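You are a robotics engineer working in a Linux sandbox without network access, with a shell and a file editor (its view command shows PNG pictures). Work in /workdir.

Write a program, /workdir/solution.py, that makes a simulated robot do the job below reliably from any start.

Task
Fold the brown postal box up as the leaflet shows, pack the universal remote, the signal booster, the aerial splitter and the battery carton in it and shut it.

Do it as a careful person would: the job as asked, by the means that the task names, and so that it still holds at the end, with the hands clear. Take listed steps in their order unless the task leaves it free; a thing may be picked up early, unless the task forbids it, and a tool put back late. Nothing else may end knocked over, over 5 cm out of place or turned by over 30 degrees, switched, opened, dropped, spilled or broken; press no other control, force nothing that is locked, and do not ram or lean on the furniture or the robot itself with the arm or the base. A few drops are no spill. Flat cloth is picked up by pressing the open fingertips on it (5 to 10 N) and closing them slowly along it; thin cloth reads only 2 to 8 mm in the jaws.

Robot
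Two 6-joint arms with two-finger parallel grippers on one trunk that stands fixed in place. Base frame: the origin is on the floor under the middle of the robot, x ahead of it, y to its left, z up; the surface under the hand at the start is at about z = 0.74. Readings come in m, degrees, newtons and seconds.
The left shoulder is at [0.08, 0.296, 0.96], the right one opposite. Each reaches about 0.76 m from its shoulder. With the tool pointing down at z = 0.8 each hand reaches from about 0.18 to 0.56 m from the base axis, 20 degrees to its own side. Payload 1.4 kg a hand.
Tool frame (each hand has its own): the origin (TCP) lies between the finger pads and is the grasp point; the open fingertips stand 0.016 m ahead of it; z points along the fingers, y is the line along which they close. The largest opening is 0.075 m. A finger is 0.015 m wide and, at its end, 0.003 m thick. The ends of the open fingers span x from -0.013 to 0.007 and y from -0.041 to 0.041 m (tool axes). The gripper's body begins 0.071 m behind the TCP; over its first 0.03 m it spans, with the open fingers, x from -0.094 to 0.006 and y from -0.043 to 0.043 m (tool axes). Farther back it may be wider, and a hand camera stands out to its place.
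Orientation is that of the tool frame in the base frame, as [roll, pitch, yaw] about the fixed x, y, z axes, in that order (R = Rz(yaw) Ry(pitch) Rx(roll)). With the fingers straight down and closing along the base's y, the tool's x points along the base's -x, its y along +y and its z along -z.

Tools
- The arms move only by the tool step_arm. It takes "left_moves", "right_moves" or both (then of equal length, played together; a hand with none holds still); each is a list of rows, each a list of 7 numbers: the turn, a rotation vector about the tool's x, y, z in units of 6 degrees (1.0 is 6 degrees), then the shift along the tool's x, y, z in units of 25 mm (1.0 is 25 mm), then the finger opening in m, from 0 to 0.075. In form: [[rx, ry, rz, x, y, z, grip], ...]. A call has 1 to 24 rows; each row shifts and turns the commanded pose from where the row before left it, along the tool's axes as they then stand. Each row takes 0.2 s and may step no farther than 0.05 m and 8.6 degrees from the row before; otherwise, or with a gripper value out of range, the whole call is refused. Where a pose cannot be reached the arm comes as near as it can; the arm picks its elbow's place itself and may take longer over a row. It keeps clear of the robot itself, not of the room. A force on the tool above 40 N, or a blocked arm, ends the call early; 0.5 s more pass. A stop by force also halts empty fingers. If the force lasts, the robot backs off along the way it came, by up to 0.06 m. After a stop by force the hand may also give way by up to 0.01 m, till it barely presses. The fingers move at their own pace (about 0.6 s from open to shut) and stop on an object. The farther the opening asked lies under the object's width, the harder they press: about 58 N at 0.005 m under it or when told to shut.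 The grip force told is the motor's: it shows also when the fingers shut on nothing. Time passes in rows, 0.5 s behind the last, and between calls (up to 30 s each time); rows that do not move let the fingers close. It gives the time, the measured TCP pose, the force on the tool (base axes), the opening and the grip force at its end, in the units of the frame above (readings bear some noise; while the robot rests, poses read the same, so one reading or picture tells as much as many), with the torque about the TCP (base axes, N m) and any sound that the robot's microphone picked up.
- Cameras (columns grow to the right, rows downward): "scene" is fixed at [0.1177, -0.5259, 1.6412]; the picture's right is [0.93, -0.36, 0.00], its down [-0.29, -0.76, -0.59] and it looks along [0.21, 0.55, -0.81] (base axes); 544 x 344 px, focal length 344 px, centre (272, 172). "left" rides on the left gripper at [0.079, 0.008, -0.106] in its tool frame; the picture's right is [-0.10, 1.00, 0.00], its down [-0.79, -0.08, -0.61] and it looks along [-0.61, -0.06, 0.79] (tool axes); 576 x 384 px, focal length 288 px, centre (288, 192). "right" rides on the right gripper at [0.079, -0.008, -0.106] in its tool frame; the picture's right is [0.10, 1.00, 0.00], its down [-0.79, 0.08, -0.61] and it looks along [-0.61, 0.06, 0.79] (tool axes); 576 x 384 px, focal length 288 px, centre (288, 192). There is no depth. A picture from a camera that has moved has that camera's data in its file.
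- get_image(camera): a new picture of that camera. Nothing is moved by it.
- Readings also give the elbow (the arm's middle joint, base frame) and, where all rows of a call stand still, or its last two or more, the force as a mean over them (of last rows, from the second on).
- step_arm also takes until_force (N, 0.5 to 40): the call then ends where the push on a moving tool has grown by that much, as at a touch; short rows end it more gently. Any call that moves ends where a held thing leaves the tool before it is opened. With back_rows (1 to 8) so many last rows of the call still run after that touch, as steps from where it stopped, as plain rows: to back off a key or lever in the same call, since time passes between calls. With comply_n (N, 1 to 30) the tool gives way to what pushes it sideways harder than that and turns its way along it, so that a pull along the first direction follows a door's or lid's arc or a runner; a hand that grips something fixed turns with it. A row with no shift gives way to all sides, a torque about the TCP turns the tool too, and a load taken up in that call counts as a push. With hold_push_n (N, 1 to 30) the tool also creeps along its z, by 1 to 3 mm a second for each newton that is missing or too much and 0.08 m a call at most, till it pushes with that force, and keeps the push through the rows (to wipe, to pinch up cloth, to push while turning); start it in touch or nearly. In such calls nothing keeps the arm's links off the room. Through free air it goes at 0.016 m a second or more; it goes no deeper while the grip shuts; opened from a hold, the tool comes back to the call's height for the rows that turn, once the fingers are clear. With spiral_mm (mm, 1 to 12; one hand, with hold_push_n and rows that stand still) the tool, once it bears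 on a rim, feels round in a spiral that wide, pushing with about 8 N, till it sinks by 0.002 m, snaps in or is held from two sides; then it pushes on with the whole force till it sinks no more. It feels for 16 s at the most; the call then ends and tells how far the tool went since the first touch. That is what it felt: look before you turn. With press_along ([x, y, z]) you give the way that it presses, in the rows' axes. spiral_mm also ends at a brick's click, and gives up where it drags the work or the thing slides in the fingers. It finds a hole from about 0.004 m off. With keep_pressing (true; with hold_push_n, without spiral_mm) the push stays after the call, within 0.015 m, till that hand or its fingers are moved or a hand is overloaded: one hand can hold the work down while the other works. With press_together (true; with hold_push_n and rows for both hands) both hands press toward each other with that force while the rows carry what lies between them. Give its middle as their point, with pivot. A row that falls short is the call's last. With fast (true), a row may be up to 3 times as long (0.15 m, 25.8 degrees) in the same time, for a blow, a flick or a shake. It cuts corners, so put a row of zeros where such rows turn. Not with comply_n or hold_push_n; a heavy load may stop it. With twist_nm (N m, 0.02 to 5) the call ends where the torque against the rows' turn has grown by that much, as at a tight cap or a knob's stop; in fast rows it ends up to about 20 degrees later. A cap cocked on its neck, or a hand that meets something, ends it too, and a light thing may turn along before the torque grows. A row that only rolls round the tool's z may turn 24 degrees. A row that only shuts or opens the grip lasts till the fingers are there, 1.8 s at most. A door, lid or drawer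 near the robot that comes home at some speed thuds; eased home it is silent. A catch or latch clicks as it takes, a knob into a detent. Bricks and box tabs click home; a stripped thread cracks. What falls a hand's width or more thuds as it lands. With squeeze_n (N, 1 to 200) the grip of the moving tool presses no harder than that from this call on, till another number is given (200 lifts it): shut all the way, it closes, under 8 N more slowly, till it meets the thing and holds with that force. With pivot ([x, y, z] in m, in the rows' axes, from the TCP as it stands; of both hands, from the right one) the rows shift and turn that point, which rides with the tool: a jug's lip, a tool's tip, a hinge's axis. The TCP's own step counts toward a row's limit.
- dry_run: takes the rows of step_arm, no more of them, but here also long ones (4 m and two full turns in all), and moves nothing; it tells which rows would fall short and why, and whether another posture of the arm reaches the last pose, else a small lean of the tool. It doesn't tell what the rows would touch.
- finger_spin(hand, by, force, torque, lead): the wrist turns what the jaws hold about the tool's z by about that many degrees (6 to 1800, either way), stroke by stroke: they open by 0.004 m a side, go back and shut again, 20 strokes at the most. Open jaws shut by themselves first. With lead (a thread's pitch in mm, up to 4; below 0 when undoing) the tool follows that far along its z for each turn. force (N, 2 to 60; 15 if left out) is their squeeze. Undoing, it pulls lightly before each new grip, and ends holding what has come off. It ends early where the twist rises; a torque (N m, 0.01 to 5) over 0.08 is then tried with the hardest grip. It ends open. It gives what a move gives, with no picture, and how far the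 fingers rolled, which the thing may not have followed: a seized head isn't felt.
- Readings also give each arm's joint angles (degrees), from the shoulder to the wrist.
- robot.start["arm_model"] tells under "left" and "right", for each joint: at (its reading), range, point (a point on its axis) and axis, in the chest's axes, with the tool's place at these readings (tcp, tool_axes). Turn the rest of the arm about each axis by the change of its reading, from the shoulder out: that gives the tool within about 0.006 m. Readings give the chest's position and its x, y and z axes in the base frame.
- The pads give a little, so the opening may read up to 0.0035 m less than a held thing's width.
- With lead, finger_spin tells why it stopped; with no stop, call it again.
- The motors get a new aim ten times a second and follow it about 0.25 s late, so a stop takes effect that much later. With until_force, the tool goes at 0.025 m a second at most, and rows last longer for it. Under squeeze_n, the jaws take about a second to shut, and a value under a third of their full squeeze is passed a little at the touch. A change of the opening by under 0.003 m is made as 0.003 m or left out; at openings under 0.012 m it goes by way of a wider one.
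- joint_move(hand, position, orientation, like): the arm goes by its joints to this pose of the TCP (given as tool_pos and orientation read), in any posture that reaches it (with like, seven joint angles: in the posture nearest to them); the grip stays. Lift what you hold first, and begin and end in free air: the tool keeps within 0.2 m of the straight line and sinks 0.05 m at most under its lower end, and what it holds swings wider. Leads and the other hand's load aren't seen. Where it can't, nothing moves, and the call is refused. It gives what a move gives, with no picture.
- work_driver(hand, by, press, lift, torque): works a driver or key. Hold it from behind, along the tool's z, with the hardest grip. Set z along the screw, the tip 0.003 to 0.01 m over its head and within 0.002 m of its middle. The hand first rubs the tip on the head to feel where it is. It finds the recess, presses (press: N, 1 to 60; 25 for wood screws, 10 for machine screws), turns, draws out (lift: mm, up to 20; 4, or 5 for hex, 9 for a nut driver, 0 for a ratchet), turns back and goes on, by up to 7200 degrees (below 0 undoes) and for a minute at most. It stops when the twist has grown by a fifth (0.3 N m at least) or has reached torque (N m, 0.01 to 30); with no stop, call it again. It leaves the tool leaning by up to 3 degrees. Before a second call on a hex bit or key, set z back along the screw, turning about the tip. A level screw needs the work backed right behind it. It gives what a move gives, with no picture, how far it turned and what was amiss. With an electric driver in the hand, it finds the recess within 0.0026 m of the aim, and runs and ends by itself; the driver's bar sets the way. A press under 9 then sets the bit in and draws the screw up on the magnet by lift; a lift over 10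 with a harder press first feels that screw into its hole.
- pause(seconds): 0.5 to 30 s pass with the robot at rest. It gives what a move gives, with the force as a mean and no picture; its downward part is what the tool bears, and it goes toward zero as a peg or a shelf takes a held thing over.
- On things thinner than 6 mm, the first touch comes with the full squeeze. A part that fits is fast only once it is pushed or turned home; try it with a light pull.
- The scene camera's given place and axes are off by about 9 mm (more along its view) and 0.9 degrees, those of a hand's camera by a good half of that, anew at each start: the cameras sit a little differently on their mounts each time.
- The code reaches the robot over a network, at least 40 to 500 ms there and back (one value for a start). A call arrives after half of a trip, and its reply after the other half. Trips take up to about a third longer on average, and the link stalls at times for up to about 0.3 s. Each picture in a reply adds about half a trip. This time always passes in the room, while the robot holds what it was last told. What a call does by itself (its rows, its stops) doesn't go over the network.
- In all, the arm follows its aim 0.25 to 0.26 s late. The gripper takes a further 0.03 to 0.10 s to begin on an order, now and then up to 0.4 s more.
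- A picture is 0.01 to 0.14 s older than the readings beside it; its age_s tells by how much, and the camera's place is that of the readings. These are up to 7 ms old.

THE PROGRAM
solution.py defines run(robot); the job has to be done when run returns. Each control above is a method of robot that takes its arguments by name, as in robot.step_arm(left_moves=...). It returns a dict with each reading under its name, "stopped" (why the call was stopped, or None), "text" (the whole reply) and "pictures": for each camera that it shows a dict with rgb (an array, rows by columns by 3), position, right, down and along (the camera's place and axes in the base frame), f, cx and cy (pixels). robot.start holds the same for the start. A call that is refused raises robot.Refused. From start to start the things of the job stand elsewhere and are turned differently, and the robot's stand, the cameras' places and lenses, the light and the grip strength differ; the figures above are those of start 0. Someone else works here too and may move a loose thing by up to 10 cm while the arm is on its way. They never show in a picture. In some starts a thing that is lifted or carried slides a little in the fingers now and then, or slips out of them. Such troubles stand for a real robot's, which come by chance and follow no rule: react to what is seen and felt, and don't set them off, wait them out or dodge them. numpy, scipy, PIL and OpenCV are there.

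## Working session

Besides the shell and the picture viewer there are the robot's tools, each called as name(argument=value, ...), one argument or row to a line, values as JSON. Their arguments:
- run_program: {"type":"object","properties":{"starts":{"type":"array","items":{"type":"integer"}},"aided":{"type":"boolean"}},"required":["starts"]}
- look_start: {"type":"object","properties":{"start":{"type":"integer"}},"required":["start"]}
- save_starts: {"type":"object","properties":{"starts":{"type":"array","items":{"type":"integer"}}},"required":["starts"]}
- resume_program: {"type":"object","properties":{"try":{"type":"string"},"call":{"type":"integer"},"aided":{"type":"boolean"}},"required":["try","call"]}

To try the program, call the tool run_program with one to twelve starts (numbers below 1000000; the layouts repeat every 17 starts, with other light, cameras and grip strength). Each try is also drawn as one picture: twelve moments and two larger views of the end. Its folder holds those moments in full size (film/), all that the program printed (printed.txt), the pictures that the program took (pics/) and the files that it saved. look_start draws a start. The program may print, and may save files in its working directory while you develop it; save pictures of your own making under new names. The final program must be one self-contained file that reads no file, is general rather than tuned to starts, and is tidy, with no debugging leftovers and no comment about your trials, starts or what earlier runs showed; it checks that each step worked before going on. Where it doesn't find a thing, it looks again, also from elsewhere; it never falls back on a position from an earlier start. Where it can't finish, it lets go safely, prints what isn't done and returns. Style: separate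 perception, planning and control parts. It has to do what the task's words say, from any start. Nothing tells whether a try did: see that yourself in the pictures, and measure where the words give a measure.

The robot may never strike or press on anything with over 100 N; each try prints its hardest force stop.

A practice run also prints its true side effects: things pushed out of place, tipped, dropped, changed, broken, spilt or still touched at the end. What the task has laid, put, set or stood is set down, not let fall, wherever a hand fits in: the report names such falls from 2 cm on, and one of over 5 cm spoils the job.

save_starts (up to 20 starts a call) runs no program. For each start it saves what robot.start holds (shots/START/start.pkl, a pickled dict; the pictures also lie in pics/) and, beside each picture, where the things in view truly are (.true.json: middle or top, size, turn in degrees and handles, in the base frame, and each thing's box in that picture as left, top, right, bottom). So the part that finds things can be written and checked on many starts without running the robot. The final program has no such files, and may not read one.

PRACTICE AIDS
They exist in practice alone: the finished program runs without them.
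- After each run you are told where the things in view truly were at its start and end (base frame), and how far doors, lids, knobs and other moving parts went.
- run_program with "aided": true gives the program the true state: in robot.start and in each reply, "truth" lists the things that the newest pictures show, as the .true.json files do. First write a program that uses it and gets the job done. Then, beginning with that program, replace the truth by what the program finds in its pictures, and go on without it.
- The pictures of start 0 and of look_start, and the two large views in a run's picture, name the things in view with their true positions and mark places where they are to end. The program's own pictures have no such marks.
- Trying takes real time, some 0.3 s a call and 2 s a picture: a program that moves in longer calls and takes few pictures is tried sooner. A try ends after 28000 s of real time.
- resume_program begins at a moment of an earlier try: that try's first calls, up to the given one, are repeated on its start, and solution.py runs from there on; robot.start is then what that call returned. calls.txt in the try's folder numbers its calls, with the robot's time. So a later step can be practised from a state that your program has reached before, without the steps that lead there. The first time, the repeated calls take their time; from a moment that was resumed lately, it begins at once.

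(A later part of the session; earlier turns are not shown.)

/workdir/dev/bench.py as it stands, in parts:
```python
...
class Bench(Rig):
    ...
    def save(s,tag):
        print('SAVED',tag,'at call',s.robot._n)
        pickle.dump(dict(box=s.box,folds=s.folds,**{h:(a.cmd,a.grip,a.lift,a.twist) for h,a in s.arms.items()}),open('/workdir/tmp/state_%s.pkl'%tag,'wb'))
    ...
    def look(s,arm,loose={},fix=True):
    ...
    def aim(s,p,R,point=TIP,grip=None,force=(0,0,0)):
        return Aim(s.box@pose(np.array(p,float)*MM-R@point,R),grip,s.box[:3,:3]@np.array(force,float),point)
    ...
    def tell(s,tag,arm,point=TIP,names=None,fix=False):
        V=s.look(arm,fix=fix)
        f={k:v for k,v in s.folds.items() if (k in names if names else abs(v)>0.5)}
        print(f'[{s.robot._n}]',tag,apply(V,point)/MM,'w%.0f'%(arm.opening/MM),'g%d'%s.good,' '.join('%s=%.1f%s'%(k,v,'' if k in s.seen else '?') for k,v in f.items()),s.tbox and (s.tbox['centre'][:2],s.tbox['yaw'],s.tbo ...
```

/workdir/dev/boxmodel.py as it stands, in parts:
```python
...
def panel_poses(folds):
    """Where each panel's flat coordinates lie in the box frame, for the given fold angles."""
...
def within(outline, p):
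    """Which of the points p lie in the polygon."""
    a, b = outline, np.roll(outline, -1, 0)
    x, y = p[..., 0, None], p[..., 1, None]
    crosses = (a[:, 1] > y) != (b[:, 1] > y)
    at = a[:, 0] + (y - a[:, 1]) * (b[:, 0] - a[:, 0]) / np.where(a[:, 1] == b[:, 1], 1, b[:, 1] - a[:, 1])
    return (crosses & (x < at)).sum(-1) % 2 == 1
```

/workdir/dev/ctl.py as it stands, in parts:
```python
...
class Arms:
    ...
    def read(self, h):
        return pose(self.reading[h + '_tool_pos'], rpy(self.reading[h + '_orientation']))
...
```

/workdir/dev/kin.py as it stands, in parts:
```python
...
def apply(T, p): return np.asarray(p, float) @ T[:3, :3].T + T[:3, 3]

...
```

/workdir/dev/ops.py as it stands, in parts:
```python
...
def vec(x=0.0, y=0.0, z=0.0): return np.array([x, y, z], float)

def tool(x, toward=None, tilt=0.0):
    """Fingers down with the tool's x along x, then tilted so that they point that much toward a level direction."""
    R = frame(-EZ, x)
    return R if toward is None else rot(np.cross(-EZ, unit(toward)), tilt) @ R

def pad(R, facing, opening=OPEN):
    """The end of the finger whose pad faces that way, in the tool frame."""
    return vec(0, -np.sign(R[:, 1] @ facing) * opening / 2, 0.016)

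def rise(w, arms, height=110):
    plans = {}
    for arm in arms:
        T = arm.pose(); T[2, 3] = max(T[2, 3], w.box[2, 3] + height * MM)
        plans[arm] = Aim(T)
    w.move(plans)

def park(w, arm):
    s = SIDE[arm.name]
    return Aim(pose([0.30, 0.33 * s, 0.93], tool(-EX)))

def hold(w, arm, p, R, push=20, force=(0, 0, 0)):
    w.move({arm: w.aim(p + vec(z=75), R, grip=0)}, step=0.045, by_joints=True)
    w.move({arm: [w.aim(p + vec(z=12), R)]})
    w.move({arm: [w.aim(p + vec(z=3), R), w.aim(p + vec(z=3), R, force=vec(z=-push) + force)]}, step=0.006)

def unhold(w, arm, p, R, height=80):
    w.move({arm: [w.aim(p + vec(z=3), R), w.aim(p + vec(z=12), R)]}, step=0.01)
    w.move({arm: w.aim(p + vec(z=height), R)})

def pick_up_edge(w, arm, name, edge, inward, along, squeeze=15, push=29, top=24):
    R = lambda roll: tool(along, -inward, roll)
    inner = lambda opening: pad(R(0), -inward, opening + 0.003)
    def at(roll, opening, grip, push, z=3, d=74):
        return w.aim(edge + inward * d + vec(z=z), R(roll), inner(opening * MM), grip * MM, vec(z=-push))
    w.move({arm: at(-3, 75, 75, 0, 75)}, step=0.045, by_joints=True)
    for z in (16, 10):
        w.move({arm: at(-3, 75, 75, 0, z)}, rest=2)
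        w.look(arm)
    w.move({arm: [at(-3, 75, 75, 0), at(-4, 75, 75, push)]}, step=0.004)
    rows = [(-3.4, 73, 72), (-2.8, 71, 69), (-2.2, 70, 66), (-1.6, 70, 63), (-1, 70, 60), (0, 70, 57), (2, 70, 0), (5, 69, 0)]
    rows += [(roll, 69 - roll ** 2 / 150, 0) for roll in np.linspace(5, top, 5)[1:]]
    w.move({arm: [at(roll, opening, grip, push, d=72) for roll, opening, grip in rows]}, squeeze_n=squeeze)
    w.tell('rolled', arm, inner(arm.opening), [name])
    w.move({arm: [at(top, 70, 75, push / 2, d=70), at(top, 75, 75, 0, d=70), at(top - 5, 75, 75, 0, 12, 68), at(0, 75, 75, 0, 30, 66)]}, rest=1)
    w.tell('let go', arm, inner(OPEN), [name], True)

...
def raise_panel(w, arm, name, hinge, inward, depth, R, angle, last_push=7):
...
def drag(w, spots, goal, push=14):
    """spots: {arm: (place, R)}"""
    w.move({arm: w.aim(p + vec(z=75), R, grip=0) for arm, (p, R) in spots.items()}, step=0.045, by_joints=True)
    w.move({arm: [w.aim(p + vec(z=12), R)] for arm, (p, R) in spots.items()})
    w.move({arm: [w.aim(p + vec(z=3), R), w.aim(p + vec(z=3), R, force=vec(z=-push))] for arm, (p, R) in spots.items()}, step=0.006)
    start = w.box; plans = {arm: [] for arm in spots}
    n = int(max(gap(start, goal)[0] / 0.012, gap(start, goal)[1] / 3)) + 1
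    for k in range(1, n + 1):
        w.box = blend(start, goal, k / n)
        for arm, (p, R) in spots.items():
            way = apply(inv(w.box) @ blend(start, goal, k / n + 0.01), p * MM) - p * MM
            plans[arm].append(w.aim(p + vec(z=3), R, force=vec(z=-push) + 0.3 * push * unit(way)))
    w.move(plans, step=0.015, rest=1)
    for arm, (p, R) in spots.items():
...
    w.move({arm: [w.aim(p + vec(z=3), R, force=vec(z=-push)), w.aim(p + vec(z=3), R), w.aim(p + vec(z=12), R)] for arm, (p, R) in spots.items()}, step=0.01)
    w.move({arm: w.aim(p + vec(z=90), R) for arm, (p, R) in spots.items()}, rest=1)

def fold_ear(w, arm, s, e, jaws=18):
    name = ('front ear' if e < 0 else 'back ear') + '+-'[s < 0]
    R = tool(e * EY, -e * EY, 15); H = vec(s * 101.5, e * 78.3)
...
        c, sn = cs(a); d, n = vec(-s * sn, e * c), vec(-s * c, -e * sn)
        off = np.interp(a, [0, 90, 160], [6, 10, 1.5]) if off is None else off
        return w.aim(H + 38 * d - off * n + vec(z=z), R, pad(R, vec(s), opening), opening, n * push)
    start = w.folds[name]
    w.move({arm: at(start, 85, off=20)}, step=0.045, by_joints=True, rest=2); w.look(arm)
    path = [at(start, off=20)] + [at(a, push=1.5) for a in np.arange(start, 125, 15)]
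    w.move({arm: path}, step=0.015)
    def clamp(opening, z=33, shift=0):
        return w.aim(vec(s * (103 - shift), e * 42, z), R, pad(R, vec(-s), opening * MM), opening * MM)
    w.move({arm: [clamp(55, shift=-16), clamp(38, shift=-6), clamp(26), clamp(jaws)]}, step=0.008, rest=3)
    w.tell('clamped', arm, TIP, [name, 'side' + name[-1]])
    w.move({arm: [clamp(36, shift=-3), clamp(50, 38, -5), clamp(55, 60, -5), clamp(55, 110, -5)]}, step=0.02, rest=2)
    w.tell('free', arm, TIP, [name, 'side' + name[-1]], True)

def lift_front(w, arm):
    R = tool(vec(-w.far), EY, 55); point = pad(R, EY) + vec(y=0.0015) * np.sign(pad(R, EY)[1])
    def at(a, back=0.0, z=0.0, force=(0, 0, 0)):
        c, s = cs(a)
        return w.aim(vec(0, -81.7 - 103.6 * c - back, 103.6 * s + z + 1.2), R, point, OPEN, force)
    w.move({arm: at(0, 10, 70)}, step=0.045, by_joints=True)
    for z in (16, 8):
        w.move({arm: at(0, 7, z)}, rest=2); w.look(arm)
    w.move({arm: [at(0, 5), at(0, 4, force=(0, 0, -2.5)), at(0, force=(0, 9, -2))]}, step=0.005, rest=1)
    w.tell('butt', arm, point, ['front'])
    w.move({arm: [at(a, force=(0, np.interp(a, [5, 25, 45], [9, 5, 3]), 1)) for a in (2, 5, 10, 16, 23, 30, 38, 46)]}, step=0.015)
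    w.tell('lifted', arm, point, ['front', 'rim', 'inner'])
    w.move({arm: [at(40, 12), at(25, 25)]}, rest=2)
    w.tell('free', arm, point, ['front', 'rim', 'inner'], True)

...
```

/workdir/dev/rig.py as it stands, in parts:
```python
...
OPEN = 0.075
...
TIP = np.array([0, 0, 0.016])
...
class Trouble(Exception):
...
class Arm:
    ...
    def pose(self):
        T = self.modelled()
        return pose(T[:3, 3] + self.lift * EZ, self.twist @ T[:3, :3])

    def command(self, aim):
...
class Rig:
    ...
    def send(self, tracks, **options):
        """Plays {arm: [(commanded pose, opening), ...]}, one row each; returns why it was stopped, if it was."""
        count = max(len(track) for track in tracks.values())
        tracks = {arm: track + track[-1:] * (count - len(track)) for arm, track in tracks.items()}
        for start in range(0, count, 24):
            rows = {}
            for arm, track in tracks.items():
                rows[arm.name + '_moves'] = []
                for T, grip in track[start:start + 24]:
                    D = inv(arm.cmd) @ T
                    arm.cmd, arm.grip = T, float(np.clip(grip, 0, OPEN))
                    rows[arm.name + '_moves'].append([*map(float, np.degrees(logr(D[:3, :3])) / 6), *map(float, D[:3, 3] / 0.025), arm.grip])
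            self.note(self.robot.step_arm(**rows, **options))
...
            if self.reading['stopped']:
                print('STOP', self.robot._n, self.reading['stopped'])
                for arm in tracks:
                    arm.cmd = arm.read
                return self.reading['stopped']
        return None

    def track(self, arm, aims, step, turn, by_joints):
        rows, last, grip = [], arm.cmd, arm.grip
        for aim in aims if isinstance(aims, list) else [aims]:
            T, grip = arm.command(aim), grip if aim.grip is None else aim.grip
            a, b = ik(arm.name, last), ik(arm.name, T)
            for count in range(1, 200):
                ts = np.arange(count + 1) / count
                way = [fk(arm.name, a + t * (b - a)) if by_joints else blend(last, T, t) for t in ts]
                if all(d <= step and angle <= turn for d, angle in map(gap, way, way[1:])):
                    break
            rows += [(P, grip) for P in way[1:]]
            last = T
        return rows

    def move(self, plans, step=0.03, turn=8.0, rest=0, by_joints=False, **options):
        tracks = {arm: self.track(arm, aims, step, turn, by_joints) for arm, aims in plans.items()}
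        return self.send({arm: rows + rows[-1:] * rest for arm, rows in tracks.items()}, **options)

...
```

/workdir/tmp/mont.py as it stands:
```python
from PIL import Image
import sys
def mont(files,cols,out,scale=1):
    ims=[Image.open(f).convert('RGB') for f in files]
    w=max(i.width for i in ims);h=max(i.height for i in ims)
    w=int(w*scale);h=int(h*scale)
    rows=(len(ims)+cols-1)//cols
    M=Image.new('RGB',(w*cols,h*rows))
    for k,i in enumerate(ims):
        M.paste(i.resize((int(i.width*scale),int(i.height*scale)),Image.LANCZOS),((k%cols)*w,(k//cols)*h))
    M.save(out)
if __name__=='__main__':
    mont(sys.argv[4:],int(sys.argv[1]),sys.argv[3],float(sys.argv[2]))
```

```bash
cd /workdir
python - <<'E'
s=open('dev/rig.py').read()
s=s.replace('''            if self.reading['stopped']:
                print('STOP', self.robot._n, self.reading['stopped'])
''','''            if 'out of reach' in self.reading['text']:
                raise Trouble('fell short')
            if self.reading['stopped']:
                print('STOP', self.robot._n, self.reading['stopped'])
''')
open('dev/rig.py','w').write(s)
s=open('dev/ops.py').read()
s=s.replace('''    w.move(plans, step=0.015, rest=1)
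    w.move({arm: [w.aim(p + vec(z=3), R, force=vec(z=-push)), w.aim''','''    w.move(plans, step=0.015, rest=1)
    for arm, (p, R) in spots.items():
        plans[arm] = plans[arm][-1]
        plans[arm].T[:2, 3] += 0.8 * (apply(goal, p * MM) - apply(arm.pose(), TIP))[:2]
    w.move(plans, rest=1)
    w.move({arm: [w.aim(p + vec(z=3), R, force=vec(z=-push)), w.aim''')
s=s.replace('''    def at(a, z=33, opening=OPEN, push=0.0, off=None):
''','''    def at(a, z=33, push=0.0, off=None):
        opening = np.interp(a, [20, 85], [0.02, OPEN])
''')
open('dev/ops.py','w').write(s)
E
cat > solution.py <<'E'
import sys; sys.path.insert(0,'/workdir/dev')
from bench import *
from ops import *
def side(w,s):
    F,L=w.F,w.L; inward=vec(-s); name='side'+'+-'[s<0]
    pick_up_edge(w,F,name,vec(s*150.8,-20),inward,-EY)
    RH=tool(vec(-w.far),-EY,32); p=vec(-s*15,55)
    R=tool(-EY,inward*8+EY*15,17)
    w.move({F:w.aim(vec(s*160,-35,25),R,pad(R,inward))})
    hold(w,L,p,RH)
    raise_panel(w,F,name,vec(s*101.5,-35),inward,49.3,R,174)
    rise(w,[F]); unhold(w,L,p,RH)
def run(robot):
    w=Bench(robot,'a'); F,L=w.F,w.L
    drag(w,{F:(vec(20,-110),tool(vec(-w.far),EY,20)),L:(vec(20,190),tool(vec(-w.far),-EY,20))},pose([0.385,0.04,0.74],rot(EZ,180)))
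    w.tell('dragged',F,fix=True)
    side(w,-w.far); w.save('b')
    RH=tool(vec(-w.far),-EY,32); p=vec(0,55)
    hold(w,L,p,RH)
    for s in (-1,1): fold_ear(w,F,s,-1)
    w.save('c')
E
```

```text
(no output)
```

resume_program(
  try="016_start0",
  call=30,
  aided=true,
)

```text
start 0: the program ran to its end; ended at 126 s after 48 calls; force stops 0; side effects: wj box is still touched; picture: runs/018_start0/film.png
truly, at the start (base frame, m): brown postal box middle [0.321, 0.082, 0.741], turned -177.0 degrees; universal remote middle [0.435, 0.46, 0.749], turned -163.0 degrees; brown postal box inside top [0.321, 0.081, 0.743], turned -177.0 degrees; signal booster middle [0.614, -0.173, 0.751], turned -76.0 degrees; aerial splitter middle [0.363, -0.322, 0.748], turned 140.0 degrees; battery carton middle [0.243, 0.437, 0.748], turned -157.0 degrees; brown postal box inner wall middle [0.312, 0.244, 0.741], turned to -0.0 degrees (shut 90.0, open 0.0); brown postal box wall top middle [0.314, 0.216, 0.741], turned to -0.0 degrees (shut 90.0, open 0.0); brown postal box lid flap middle [0.337, -0.221, 0.741], turned to 0.0 degrees (shut 90.0, open 0.0); brown postal box front wall middle [0.315, 0.188, 0.741], turned to -0.0 degrees (shut 90.0, open 0.0); brown postal box left front ear middle [0.441, 0.196, 0.741], turned to -0.0 degrees (shut 90.0, open 0.0); brown postal box right front ear middle [0.189, 0.183, 0.741], turned to -0.0 degrees (shut 90.0, open 0.0); brown postal box left side middle [0.447, 0.089, 0.741], turned to 0.0 degrees (shut 90.0, open 0.0); brown postal box right side middle [0.195, 0.075, 0.741], turned to 0.0 degrees (shut 90.0, open 0.0); brown postal box right lid wing middle [0.217, -0.134, 0.741], turned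 to 0.0 degrees (shut 90.0, open 0.0); brown postal box lid middle [0.332, -0.125, 0.741], turned to 0.0 degrees (shut 90.0, open 0.0)
truly, at the end (base frame, m): brown postal box middle [0.378, 0.047, 0.741], turned -179.0 degrees; universal remote middle [0.435, 0.46, 0.749], turned -163.0 degrees; brown postal box inside top [0.378, 0.046, 0.743], turned -179.0 degrees; signal booster middle [0.614, -0.173, 0.751], turned -76.0 degrees; aerial splitter middle [0.363, -0.322, 0.748], turned 140.0 degrees; battery carton middle [0.243, 0.437, 0.748], turned -157.0 degrees; brown postal box back wall middle [0.379, -0.059, 0.742], turned to 0.0 degrees (shut 90.0, open 0.0); brown postal box right side middle [0.273, 0.046, 0.766], turned to 82.2 degrees (shut 90.0, open 0.0); brown postal box left back ear middle [0.488, -0.057, 0.765], turned to -2.2 degrees (shut 90.0, open 0.0); brown postal box right front ear middle [0.27, 0.153, 0.766], turned to -3.9 degrees (shut 90.0, open 0.0); brown postal box right back ear middle [0.258, -0.055, 0.764], turned to -36.4 degrees (shut 90.0, open 0.0); brown postal box left side middle [0.485, 0.049, 0.765], turned to 75.8 degrees (shut 90.0, open 0.0); brown postal box lid middle [0.38, -0.16, 0.742], turned to -0.0 degrees (shut 90.0, open 0.0); brown postal box front wall middle [0.377, 0.154, 0.742], turned to 0.0 degrees (shut 90.0, open 0.0); brown postal box wall top middle [0.376, 0.181, 0.742], turned to 1.0 degrees (shut 90.0, open 0.0); brown postal box right lid wing middle [0.265, -0.165, 0.742], turned to 0.1 degrees (shut 90.0, open 0.0)
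truly, parts that move: brown postal box inner wall turns from 90 (shut) to 0 (open) degrees: -0 at the start, -0 to 2.9 on the way, 1.4 at the end; brown postal box wall top turns from 90 (shut) to 0 (open) degrees: -0 at the start, -0 to 2.9 on the way, 1 at the end; brown postal box lid flap turns from 90 (shut) to 0 (open) degrees: 0 at the start, 0 to 0 on the way, 0 at the end; brown postal box front wall turns from 90 (shut) to 0 (open) degrees: -0 at the start, -7.6 to 0.1 on the way, 0 at the end; brown postal box left front ear turns from 90 (shut) to 0 (open) degrees: -0 at the start, -2.2 to -0 on the way, -0.3 at the end; brown postal box right front ear turns from 90 (shut) to 0 (open) degrees: -0 at the start, -71.5 to 17.8 on the way, -3.9 at the end; brown postal box left side turns from 90 (shut) to 0 (open) degrees: 0 at the start, 0 to 87.5 on the way, 75.8 at the end; brown postal box right side turns from 90 (shut) to 0 (open) degrees: 0 at the start, 0 to 160.3 on the way, 82.2 at the end
[9] dragged [  14.9 -107.1   87.3] w0 g154 side-=75.9? front ear-=-2.2 back ear-=-2.2? ([0.378, 0.048], -179.0, 0)
[17] rolled [ 85.6 -25.4   1.4] w61 g43 side+=36.3 ([0.377, 0.048], -179.0, 0)
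[19] let go [ 87.  -20.4  27.7] w75 g98 side+=13.2 ([0.377, 0.048], -179.0, 0)
[27] pushed [ 68.  -32.2  17.7] w75 g70 side+=160.3 ([0.377, 0.048], -179.0, 0)
[29] free [137.  -36.6  33.3] w75 g113 side+=82.2 ([0.377, 0.048], -179.0, 0)
SAVED b at call 32
[40] clamped [-96.2 -39.5  35.9] w18 g87 side-=87.5 front ear-=-0.3 ([0.377, 0.048], -179.0, 0)
[42] free [-79.  -44.2 104.8] w54 g143 side-=75.9 front ear-=-0.3 ([0.377, 0.048], -179.0, 0)
[47] clamped [107.3 -55.1  30.4] w18 g151 side+=105.5 front ear+=9.9 ([0.377, 0.047], -179.0, 0)
[49] free [ 82.8 -38.3 109.7] w55 g155 side+=82.2 front ear+=-3.9 ([0.378, 0.047], -179.0, 0)
SAVED c at call 49
```

```bash
cd /workdir && cat runs/018*/printed.txt
```

```text
[9] dragged [  14.9 -107.1   87.3] w0 g154 side-=75.9? front ear-=-2.2 back ear-=-2.2? ([0.378, 0.048], -179.0, 0)
[17] rolled [ 85.6 -25.4   1.4] w61 g43 side+=36.3 ([0.377, 0.048], -179.0, 0)
[19] let go [ 87.  -20.4  27.7] w75 g98 side+=13.2 ([0.377, 0.048], -179.0, 0)
[27] pushed [ 68.  -32.2  17.7] w75 g70 side+=160.3 ([0.377, 0.048], -179.0, 0)
[29] free [137.  -36.6  33.3] w75 g113 side+=82.2 ([0.377, 0.048], -179.0, 0)
SAVED b at call 32
[40] clamped [-96.2 -39.5  35.9] w18 g87 side-=87.5 front ear-=-0.3 ([0.377, 0.048], -179.0, 0)
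[42] free [-79.  -44.2 104.8] w54 g143 side-=75.9 front ear-=-0.3 ([0.377, 0.048], -179.0, 0)
[47] clamped [107.3 -55.1  30.4] w18 g151 side+=105.5 front ear+=9.9 ([0.377, 0.047], -179.0, 0)
[49] free [ 82.8 -38.3 109.7] w55 g155 side+=82.2 front ear+=-3.9 ([0.378, 0.047], -179.0, 0)
SAVED c at call 49
```

```bash
cd /workdir && P=runs/018_start0/pics; ls $P | grep png | tail -7; python tmp/mont.py 3 0.9 tmp/m.png $(ls $P/*left.png | tail -6); grep -A1 -E '^\[(3[5-9]|4[0-9])\]' runs/018*/steps.txt | grep -v '^--'
```

```text
074_left.png
084_left.png
088_left.png
091_left.png
093_left.png
097_left.png
100_left.png
[35] t=98.6 
     l cmd [270.8  86.3 850.1] read-cmd [ 0.4 -0.4 -1.2] [-0.2 -0.1 -0.1] F [ 1.5 -0.2 -1.9] w75.2 lift1.2 q [ 47.   6. 129.  29.  84. -39.]
[36] t=101.1 
     l cmd [506.3 162.5 845.1] read-cmd [0.7 1.9 0.5] [ 0.2 -0.6  0.6] F [-3.9  1.3  0.1] w42.0 lift1.2 q [ 16.  47.  67.  61.  75. -69.]
[38] t=104.9 
     l cmd [478.8 114.6 789.6] read-cmd [-2.   0.6  0.8] [-0.3  0.  -0.4] F [-4.6  1.7  1.5] w74.8 lift5.6 q [ 23.  47.  81.  45.  74. -63.]
[39] t=109.8 
     l cmd [466.5  94.8 788.7] read-cmd [ 2.8 -0.7  1.6] [-0.1 -1.   0. ] F [-3.4  1.4  0.7] w18.4 lift5.6 q [ 26.  48.  80.  44.  76. -60.]
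[41] t=112.5 
     l cmd [452.3  95.2 865. ] read-cmd [-0.6 -0.  -3.5] [ 0.2 -0.1 -0.3] F [ 0.7 -0.3 -1.7] w54.4 lift5.6 q [ 27.  39.  77.  56.  76. -59.]
[43] t=115.2 
     l cmd [221.8 149.9 836.8] read-cmd [-2.1 -0.5 -0.5] [ 0.1  0.5 -0.2] F [ 0.1  0.5 -0.1] w21.6 lift3.9 q [ 42.  -5. 142.  32.  78. -44.]
[45] t=119.2 
     l cmd [271.8 114.  790.5] read-cmd [-24.3  30.1  -1.2] [7.1 4.5 1.8] F [-6.8  8.3  4.8] w73.6 lift0.9 q [ 39.  15. 135.  28.  79. -45.]
[46] t=123.5 
     l cmd [280.   90.5 790.6] read-cmd [-13.4  10.9  -1.8] [2.5 3.1 0.8] F [ 0.5 -0.7 -1.1] w17.6 lift0.9 q [ 43.  19. 128.  26.  78. -42.]
[48] t=126.2 
     l cmd [293.1  90.8 866.8] read-cmd [-0.6 -2.  -0.9] [-0.2  0.2  0.3] F [-0.2 -0.2 -2.2] w55.2 lift0.9 q [ 41.  12. 117.  41.  77. -44.]
```

View /workdir/tmp/m.png

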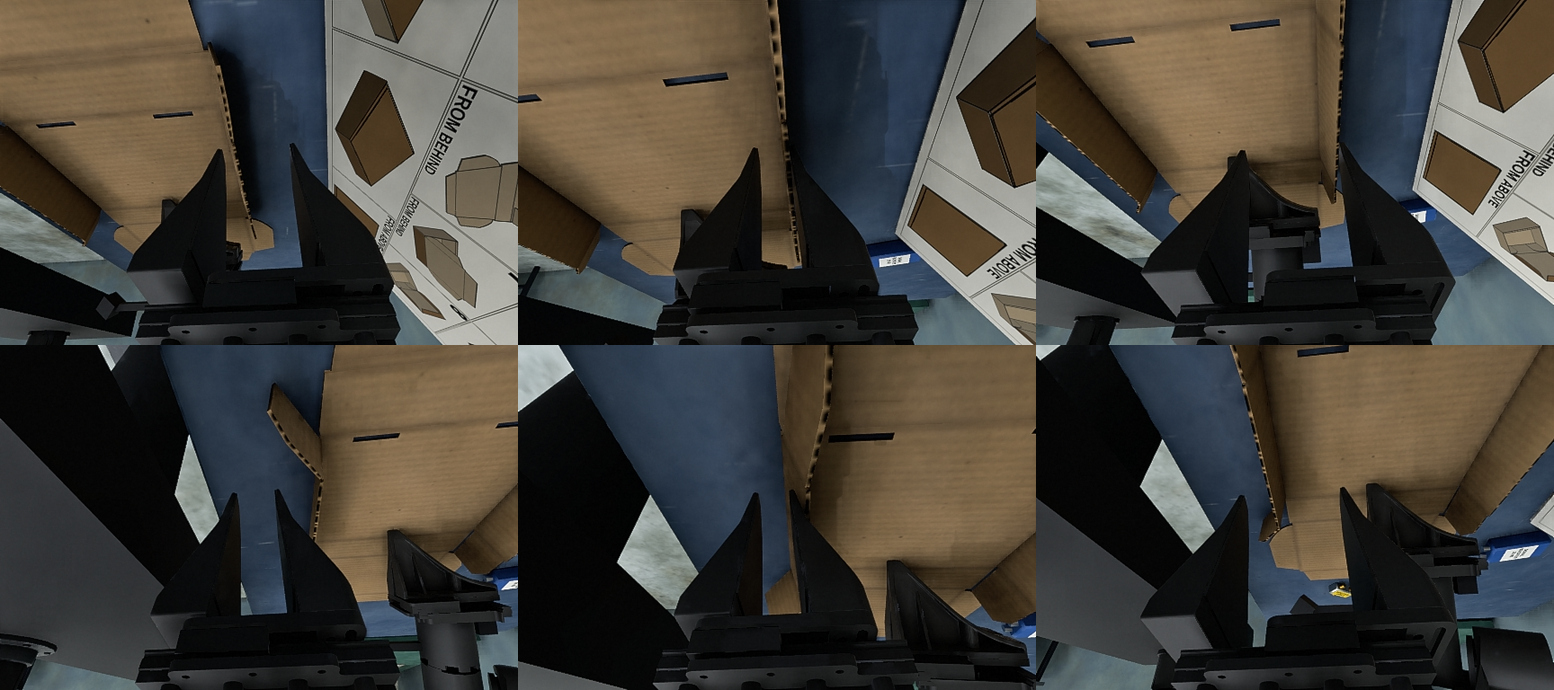

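```bash
cd /workdir
python - <<'E'
s=open('dev/ops.py').read()
s=s.replace('''def rise(w, arms''','''def _finger():
    points = []
    for up in np.arange(0, 62, 2.0):
        thick = np.interp(up, [0, 16, 36, 61], [3, 5, 11, 25])
        for x in np.linspace(-6 - up, 6.5, 7 + int(up / 2)):
            points += [(x, 0, 16 - up), (x, np.interp(x, [-6 - up, -6], [3, thick]), 16 - up)]
    return np.array(points) * MM

FINGER = _finger()

def finger(point):
    """The surface of the finger that ends at that point of the tool frame; of both, where they are shut."""
    sides = [np.sign(point[1])] if point[1] else [1, -1]
    return np.vstack([FINGER * [1, side, 1] + [0, point[1], 0] for side in sides])

def against(name, folds, spot, R, point):
    """Where the finger's end is when it touches the panel's outer face near a spot of the flat blank; and the face's inward normal."""
    T = panel_poses(folds)[name]
    surface = (finger(point) - point) @ (T[:3, :3].T @ R).T + vec(*spot) * MM
    depth = surface[within(PANELS[name][3], surface[:, :2]), 2].max()
    return apply(T, vec(*spot) * MM - depth * EZ) / MM, T[:3, 2]

def rise(w, arms''')
s=s.replace("w.aim","w.aim")
s=s.replace("at(0, 75, 75, 0, 30, 66)]}, rest=1)","at(0, 75, 75, 0, 30, 66)]}, rest=1, squeeze_n=200)")
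a=s.index('def fold_ear'); b=s.index('def lift_front')
s=s[:a]+'''def fold_ear(w, arm, s, e, jaws=18):
    name = ('front ear' if e < 0 else 'back ear') + '+-'[s < 0]
    R = tool(e * EY, -e * EY, 15)
    def at(a, back=0.0, up=0.0, push=0.0):
        opening = np.interp(a, [20, 85], [0.01, OPEN]); point = pad(R, vec(s), opening)
        p, n = against(name, {**w.folds, name: a}, (s * 127, e * 113), R, point)
        return w.aim(p - back * n + vec(z=up), R, point, opening, n * push)
    start = w.folds[name]
    w.move({arm: at(start, 12, 45)}, step=0.045, by_joints=True, rest=2); w.look(arm)
    path = [at(start, 12)] + [at(a, push=1.5) for a in np.arange(start, 100, 15)]
    w.move({arm: path}, step=0.015); w.tell('half', arm, TIP, [name, 'side' + name[-1]])
    w.move({arm: [at(a, push=2) for a in (110, 125, 140)]}, step=0.015)
    def clamp(opening, z=28, shift=0):
        return w.aim(vec(s * (105 - shift), e * 44, z), R, pad(R, vec(-s), opening * MM), opening * MM)
    w.move({arm: [clamp(50, shift=-12), clamp(34, shift=-5), clamp(26), clamp(jaws)]}, step=0.008, rest=3)
    w.tell('clamped', arm, TIP, [name, 'side' + name[-1]])
    w.move({arm: [clamp(36, shift=-6), clamp(55, 32, -10), clamp(65, 60, -10), clamp(65, 100, -10)]}, step=0.02, rest=2)
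    w.tell('free', arm, TIP, [name, 'side' + name[-1]], True)

'''+s[b:]
open('dev/ops.py','w').write(s)
E
cat > solution.py <<'E'
import sys; sys.path.insert(0,'/workdir/dev')
from bench import *
from ops import *
def side(w,s):
    F,L=w.F,w.L; inward=vec(-s); name='side'+'+-'[s<0]
    pick_up_edge(w,F,name,vec(s*150.8,-20),inward,-EY)
    RH=tool(vec(-w.far),-EY,32); p=vec(-s*15,55)
    R=tool(-EY,inward*8+EY*15,17)
    w.move({F:w.aim(vec(s*160,-35,25),R,pad(R,inward))})
    hold(w,L,p,RH)
    raise_panel(w,F,name,vec(s*101.5,-35),inward,49.3,R,146)
    rise(w,[F]); unhold(w,L,p,RH)
def run(robot):
    w=Bench(robot,'a'); F,L=w.F,w.L
    drag(w,{F:(vec(20,-110),tool(vec(-w.far),EY,20)),L:(vec(20,190),tool(vec(-w.far),-EY,20))},pose([0.385,0.04,0.74],rot(EZ,180)))
    w.tell('dragged',F,fix=True)
    side(w,-w.far); w.save('b')
    RH=tool(vec(-w.far),-EY,32); p=vec(0,55)
    hold(w,L,p,RH)
    for s,j in ((-1,18),(1,12)): fold_ear(w,F,s,-1,j)
    w.save('c')
    rise(w,[F]); unhold(w,L,p,RH)
    w.move({L:park(w,L)},by_joints=True,step=0.045)
    RH=tool(vec(-w.far),EY,32); p=vec(0,-40)
    hold(w,F,p,RH)
    for s,j in ((-1,18),(1,15)): fold_ear(w,L,s,1,j)
    rise(w,[L]); unhold(w,F,p,RH); w.save('d')
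E
```

```text
(no output)
```

resume_program(
  try="016_start0",
  call=30,
  aided=true,
)

```text
start 0: the program ran to its end; ended at 166 s after 80 calls; force stops 0; side effects: none; picture: runs/019_start0/film.png
truly, at the start (base frame, m): brown postal box middle [0.321, 0.082, 0.741], turned -177.0 degrees; universal remote middle [0.435, 0.46, 0.749], turned -163.0 degrees; brown postal box inside top [0.321, 0.081, 0.743], turned -177.0 degrees; signal booster middle [0.614, -0.173, 0.751], turned -76.0 degrees; aerial splitter middle [0.363, -0.322, 0.748], turned 140.0 degrees; battery carton middle [0.243, 0.437, 0.748], turned -157.0 degrees; brown postal box inner wall middle [0.312, 0.244, 0.741], turned to -0.0 degrees (shut 90.0, open 0.0); brown postal box wall top middle [0.314, 0.216, 0.741], turned to -0.0 degrees (shut 90.0, open 0.0); brown postal box lid flap middle [0.337, -0.221, 0.741], turned to 0.0 degrees (shut 90.0, open 0.0); brown postal box front wall middle [0.315, 0.188, 0.741], turned to -0.0 degrees (shut 90.0, open 0.0); brown postal box left front ear middle [0.441, 0.196, 0.741], turned to -0.0 degrees (shut 90.0, open 0.0); brown postal box right front ear middle [0.189, 0.183, 0.741], turned to -0.0 degrees (shut 90.0, open 0.0); brown postal box left side middle [0.447, 0.089, 0.741], turned to 0.0 degrees (shut 90.0, open 0.0); brown postal box right side middle [0.195, 0.075, 0.741], turned to 0.0 degrees (shut 90.0, open 0.0); brown postal box right lid wing middle [0.217, -0.134, 0.741], turned to 0.0 degrees (shut 90.0, open 0.0); brown postal box lid middle [0.332, -0.125, 0.741], turned to 0.0 degrees (shut 90.0, open 0.0)
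truly, at the end (base frame, m): brown postal box middle [0.383, 0.051, 0.742], turned -179.0 degrees; universal remote middle [0.435, 0.46, 0.749], turned -163.0 degrees; brown postal box inside top [0.384, 0.049, 0.743], turned -179.0 degrees; signal booster middle [0.614, -0.173, 0.751], turned -76.0 degrees; aerial splitter middle [0.363, -0.322, 0.748], turned 140.0 degrees; battery carton middle [0.243, 0.437, 0.748], turned -157.0 degrees; brown postal box right side middle [0.275, 0.05, 0.765], turned to 73.7 degrees (shut 90.0, open 0.0); brown postal box right back ear middle [0.277, -0.056, 0.765], turned to 0.0 degrees (shut 90.0, open 0.0); brown postal box front wall middle [0.382, 0.157, 0.742], turned to 0.7 degrees (shut 90.0, open 0.0); brown postal box wall top middle [0.382, 0.185, 0.742], turned to 0.7 degrees (shut 90.0, open 0.0); brown postal box left side middle [0.491, 0.053, 0.765], turned to 75.9 degrees (shut 90.0, open 0.0); brown postal box left front ear middle [0.49, 0.16, 0.765], turned to -0.9 degrees (shut 90.0, open 0.0); brown postal box right front ear middle [0.273, 0.157, 0.765], turned to -1.3 degrees (shut 90.0, open 0.0); brown postal box inner wall middle [0.381, 0.213, 0.743], turned to 1.2 degrees (shut 90.0, open 0.0); brown postal box back wall middle [0.385, -0.055, 0.742], turned to -0.0 degrees (shut 90.0, open 0.0); brown postal box left back ear middle [0.492, -0.053, 0.765], turned to -0.1 degrees (shut 90.0, open 0.0)
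truly, parts that move: brown postal box inner wall turns from 90 (shut) to 0 (open) degrees: -0 at the start, -0 to 1.4 on the way, 1.2 at the end; brown postal box wall top turns from 90 (shut) to 0 (open) degrees: -0 at the start, -0 to 1.1 on the way, 0.7 at the end; brown postal box lid flap turns from 90 (shut) to 0 (open) degrees: 0 at the start, 0 to 0 on the way, 0 at the end; brown postal box front wall turns from 90 (shut) to 0 (open) degrees: -0 at the start, -2.3 to 1.1 on the way, 0.7 at the end; brown postal box left front ear turns from 90 (shut) to 0 (open) degrees: -0 at the start, -2.2 to 11.5 on the way, -0.9 at the end; brown postal box right front ear turns from 90 (shut) to 0 (open) degrees: -0 at the start, -10.3 to 10.4 on the way, -1.3 at the end; brown postal box left side turns from 90 (shut) to 0 (open) degrees: 0 at the start, 0 to 133.5 on the way, 75.9 at the end; brown postal box right side turns from 90 (shut) to 0 (open) degrees: 0 at the start, 0 to 139.8 on the way, 73.7 at the end
[9] dragged [  14.9 -107.2   87.2] w0 g154 side-=75.9? front ear-=-2.2 back ear-=-2.2? ([0.378, 0.048], -179.0, 0)
[17] rolled [ 85.2 -25.4   1.5] w62 g45 side+=36.3 ([0.377, 0.048], -179.0, 0)
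[19] let go [ 86.7 -21.2  27.8] w75 g100 side+=13.5 ([0.377, 0.048], -179.0, 0)
[27] pushed [ 75.  -35.2  28. ] w75 g143 side+=139.8 ([0.378, 0.049], -180.0, 0)
[29] free [137.6 -36.1  32.3] w75 g95 side+=73.1 ([0.378, 0.049], -180.0, 0)
SAVED b at call 32
[39] half [-129.8 -101.8   33.9] w74 g165 side-=107.2 front ear-=11.5 ([0.377, 0.049], -179.0, 1)
[42] clamped [-108.9  -47.3   31.5] w17 g160 side-=102.9 front ear-=-0.0 ([0.377, 0.049], -179.0, 0)
[44] free [-85.6 -47.3  96.7] w65 g116 side-=76.0 front ear-=-0.5 ([0.376, 0.049], -179.0, 0)
[48] half [ 130.2 -105.2   32.9] w75 g168 side+=107.8 front ear+=10.4 ([0.376, 0.049], -179.0, 0)
[51] clamped [107.9 -50.7  25.6] w12 g94 side+=101.4 front ear+=1.4 ([0.377, 0.049], -179.0, 0)
[53] free [ 91.3 -39.1  97.9] w66 g140 side+=73.4 front ear+=-0.1 ([0.38, 0.048], 180.0, 0)
SAVED c at call 53
[64] half [-132.2  105.    38.6] w75 g145 side-=104.6 back ear-=9.8 ([0.379, 0.049], 179.0, 0)
[67] clamped [-109.8   47.5   31.2] w18 g140 side-=102.5 back ear-=0.2 ([0.379, 0.05], 179.0, 0)
[69] free [-90.   46.1  95.5] w65 g99 side-=76.1 back ear-=-0.1 ([0.378, 0.05], 178.0, 0)
[73] half [131.  107.9  33.9] w75 g145 side+=105.7 back ear+=11.5 ([0.38, 0.05], 179.0, 0)
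[76] clamped [108.3  49.2  27.7] w14 g132 side+=101.6 back ear+=1.4 ([0.382, 0.051], 180.0, 0)
[78] free [92.6 39.1 96.7] w65 g78 side+=73.7 back ear+=0.0 ([0.384, 0.051], -179.0, 0)
SAVED d at call 81
```

```bash
cd /workdir && grep -A1 -E '^\[(38|39|41)\]' runs/019*/steps.txt | grep -v '^--'; python - <<'E'
s=open('dev/ops.py').read()
s=s.replace("R = tool(e * EY, -e * EY, 15)\n    def at(a, back","R = tool(e * EY, -e * EY, 38)\n    side = 'side' + name[-1]\n    def at(a, back")
s=s.replace("p, n = against(name, {**w.folds, name: a}, (s * 127, e * 113), R, point)","p, n = against(name, {**w.folds, name: a, side: np.interp(a, [start, start + 20, 80, 120], [w.folds[side], 90, 85, w.folds[side]])}, (s * 127, e * 124), R, point)")
s=s.replace("[at(a, push=1.5) for a in np.arange(start, 100, 15)]","[at(a, push=2.5) for a in np.arange(start, 100, 15)]")
s=s.replace("[at(a, push=2) for a in (110, 125, 140)]","[at(a, push=2.5) for a in (110, 125, 140)]")
s=s.replace("vec(s * (105 - shift), e * 44, z)","vec(s * (105 - shift), e * 34, z)")
open('dev/ops.py','w').write(s)
E
cat > solution.py <<'E'
import sys; sys.path.insert(0,'/workdir/dev')
from bench import *
from ops import *
def run(robot):
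    w=Bench(robot,'b'); F,L=w.F,w.L
    RH=tool(vec(-w.far),-EY,32); p=vec(0,60)
    hold(w,L,p,RH)
    for s,j in ((-1,18),(1,12)): fold_ear(w,F,s,-1,j)
    w.save('c')
    rise(w,[F]); unhold(w,L,p,RH)
    w.move({L:park(w,L)},by_joints=True,step=0.045)
    RH=tool(vec(-w.far),EY,32); p=vec(0,-40)
    hold(w,F,p,RH)
    for s,j in ((-1,18),(1,15)): fold_ear(w,L,s,1,j)
    rise(w,[L]); unhold(w,F,p,RH); w.save('d')
E
```

```text
[38] t=103.8 
     l cmd [487.3 145.9 793.3] read-cmd [12.2  7.8  0. ] [ 1.9 -3.1 -0.9] F [-0.2  2.6  0.1] w74.4 lift3.0 q [ 19.  48.  79.  46.  77. -69.]
[41] t=108.0 
     l cmd [470.5  96.2 786.4] read-cmd [8.3 2.  1.6] [ 0.5 -2.5 -0.4] F [-3.1  2.6  0.2] w17.2 lift3.0 q [ 26.  49.  78.  44.  78. -61.]
```

resume_program(
  try="019_start0",
  call=61,
  aided=true,
)

```text
start 0: the program ran to its end; ended at 168 s after 49 calls; force stops 0; side effects: none; picture: runs/020_start0/film.png
truly, at the start (base frame, m): brown postal box middle [0.321, 0.082, 0.741], turned -177.0 degrees; universal remote middle [0.435, 0.46, 0.749], turned -163.0 degrees; brown postal box inside top [0.321, 0.081, 0.743], turned -177.0 degrees; signal booster middle [0.614, -0.173, 0.751], turned -76.0 degrees; aerial splitter middle [0.363, -0.322, 0.748], turned 140.0 degrees; battery carton middle [0.243, 0.437, 0.748], turned -157.0 degrees; brown postal box inner wall middle [0.312, 0.244, 0.741], turned to -0.0 degrees (shut 90.0, open 0.0); brown postal box wall top middle [0.314, 0.216, 0.741], turned to -0.0 degrees (shut 90.0, open 0.0); brown postal box lid flap middle [0.337, -0.221, 0.741], turned to 0.0 degrees (shut 90.0, open 0.0); brown postal box front wall middle [0.315, 0.188, 0.741], turned to -0.0 degrees (shut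 90.0, open 0.0); brown postal box left front ear middle [0.441, 0.196, 0.741], turned to -0.0 degrees (shut 90.0, open 0.0); brown postal box right front ear middle [0.189, 0.183, 0.741], turned to -0.0 degrees (shut 90.0, open 0.0); brown postal box left side middle [0.447, 0.089, 0.741], turned to 0.0 degrees (shut 90.0, open 0.0); brown postal box right side middle [0.195, 0.075, 0.741], turned to 0.0 degrees (shut 90.0, open 0.0); brown postal box right lid wing middle [0.217, -0.134, 0.741], turned to 0.0 degrees (shut 90.0, open 0.0); brown postal box lid middle [0.332, -0.125, 0.741], turned to 0.0 degrees (shut 90.0, open 0.0)
truly, at the end (base frame, m): brown postal box middle [0.378, 0.051, 0.742], turned -179.0 degrees; universal remote middle [0.435, 0.46, 0.749], turned -163.0 degrees; brown postal box inside top [0.378, 0.049, 0.743], turned -179.0 degrees; signal booster middle [0.614, -0.173, 0.751], turned -76.0 degrees; aerial splitter middle [0.363, -0.322, 0.748], turned 140.0 degrees; battery carton middle [0.243, 0.437, 0.748], turned -157.0 degrees; brown postal box right side middle [0.269, 0.05, 0.765], turned to 73.3 degrees (shut 90.0, open 0.0); brown postal box right back ear middle [0.282, -0.053, 0.769], turned to 26.8 degrees (shut 90.0, open 0.0); brown postal box front wall middle [0.377, 0.157, 0.742], turned to 0.0 degrees (shut 90.0, open 0.0); brown postal box wall top middle [0.377, 0.185, 0.742], turned to 0.1 degrees (shut 90.0, open 0.0); brown postal box left front ear middle [0.47, 0.155, 0.769], turned to 30.9 degrees (shut 90.0, open 0.0); brown postal box right front ear middle [0.283, 0.153, 0.769], turned to 30.4 degrees (shut 90.0, open 0.0); brown postal box left side middle [0.485, 0.052, 0.765], turned to 76.1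 degrees (shut 90.0, open 0.0); brown postal box inner wall middle [0.377, 0.212, 0.742], turned to -0.0 degrees (shut 90.0, open 0.0); brown postal box back wall middle [0.379, -0.055, 0.742], turned to -0.0 degrees (shut 90.0, open 0.0); brown postal box left back ear middle [0.479, -0.053, 0.767], turned to 15.9 degrees (shut 90.0, open 0.0)
truly, parts that move: brown postal box inner wall turns from 90 (shut) to 0 (open) degrees: -0 at the start, -0 to -0 on the way, -0 at the end; brown postal box wall top turns from 90 (shut) to 0 (open) degrees: -0 at the start, -0 to 0.1 on the way, 0.1 at the end; brown postal box lid flap turns from 90 (shut) to 0 (open) degrees: 0 at the start, 0 to 0 on the way, 0 at the end; brown postal box front wall turns from 90 (shut) to 0 (open) degrees: -0 at the start, -0 to -0 on the way, 0 at the end; brown postal box left front ear turns from 90 (shut) to 0 (open) degrees: -0 at the start, -2.2 to 31 on the way, 30.9 at the end; brown postal box right front ear turns from 90 (shut) to 0 (open) degrees: -0 at the start, -10.3 to 30.4 on the way, 30.4 at the end; brown postal box left side turns from 90 (shut) to 0 (open) degrees: 0 at the start, 0 to 86.6 on the way, 76.1 at the end; brown postal box right side turns from 90 (shut) to 0 (open) degrees: 0 at the start, 0 to 83.3 on the way, 73.3 at the end
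[8] half [-92.5 -81.8  32.8] w75 g173 side-=76.0 front ear-=31.0 ([0.378, 0.049], -180.0, 0)
[11] clamped [-97.7 -31.5  30. ] w18 g132 side-=86.6 front ear-=31.0 ([0.378, 0.049], -180.0, 0)
[13] free [-80.4 -33.6  95.6] w65 g106 side-=76.0 front ear-=31.0 ([0.378, 0.049], -180.0, 0)
[17] half [ 98.1 -83.8  37.3] w75 g190 side+=73.2 front ear+=30.4 ([0.378, 0.049], -180.0, 0)
[20] clamped [102.6 -38.9  28.8] w12 g147 side+=83.3 front ear+=30.4 ([0.378, 0.049], -180.0, 0)
[22] free [ 85.  -34.5  99.6] w66 g149 side+=73.2 front ear+=30.4 ([0.378, 0.049], -180.0, 0)
SAVED c at call 22
[33] half [-97.2  84.3  36.9] w74 g88 side-=76.1 back ear-=15.9 ([0.379, 0.049], -180.0, 0)
[36] clamped [-100.6   34.7   30.4] w18 g61 side-=83.9 back ear-=15.9 ([0.379, 0.049], -180.0, 0)
[38] free [-85.7  33.5  96.3] w65 g61 side-=76.1 back ear-=15.9 ([0.379, 0.049], -180.0, 0)
[42] half [97.4 75.6 38.9] w75 g109 side+=73.3 back ear+=26.9 ([0.379, 0.049], -180.0, 0)
[45] clamped [101.3  32.4  27. ] w15 g60 side+=82.6 back ear+=26.8 ([0.379, 0.049], -180.0, 0)
[47] free [83.4 37.  98.2] w65 g72 side+=73.3 back ear+=26.8 ([0.379, 0.049], -180.0, 0)
SAVED d at call 50
```

```bash
cd /workdir && python - <<'E'
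s=open('dev/ops.py').read()
s=s.replace("opening = np.interp(a, [20, 85], [0.01, OPEN]); point","opening = np.interp(a, [15, 45], [0.015, OPEN]); point")
s=s.replace("(s * 127, e * 124), R, point)","(s * 121, e * 118), R, point)")
s=s.replace("[at(a, push=2.5) for a in np.arange(start, 100, 15)]","[at(a, push=2) for a in (*np.arange(start, 14, 10), *range(15, 46, 5), 55, 65, 77, 90)]")
s=s.replace("[at(a, push=2.5) for a in (110, 125, 140)]","[at(a, push=2.5) for a in (102, 114, 126, 138)]")
s=s.replace("    def clamp(opening, z=28","    w.tell('more', arm, TIP, [name, side])\n    def clamp(opening, z=24")
open('dev/ops.py','w').write(s)
s=open('dev/rig.py').read()
s=s.replace("T, grip = arm.command(aim), grip if aim.grip is None else aim.grip\n","T, before, grip = arm.command(aim), grip, grip if aim.grip is None else aim.grip\n")
s=s.replace("rows += [(P, grip) for P in way[1:]]","rows += [(P, before + t * (grip - before) if grip else 0) for P, t in zip(way[1:], ts[1:])]")
open('dev/rig.py','w').write(s)
E
```

```text
(no output)
```

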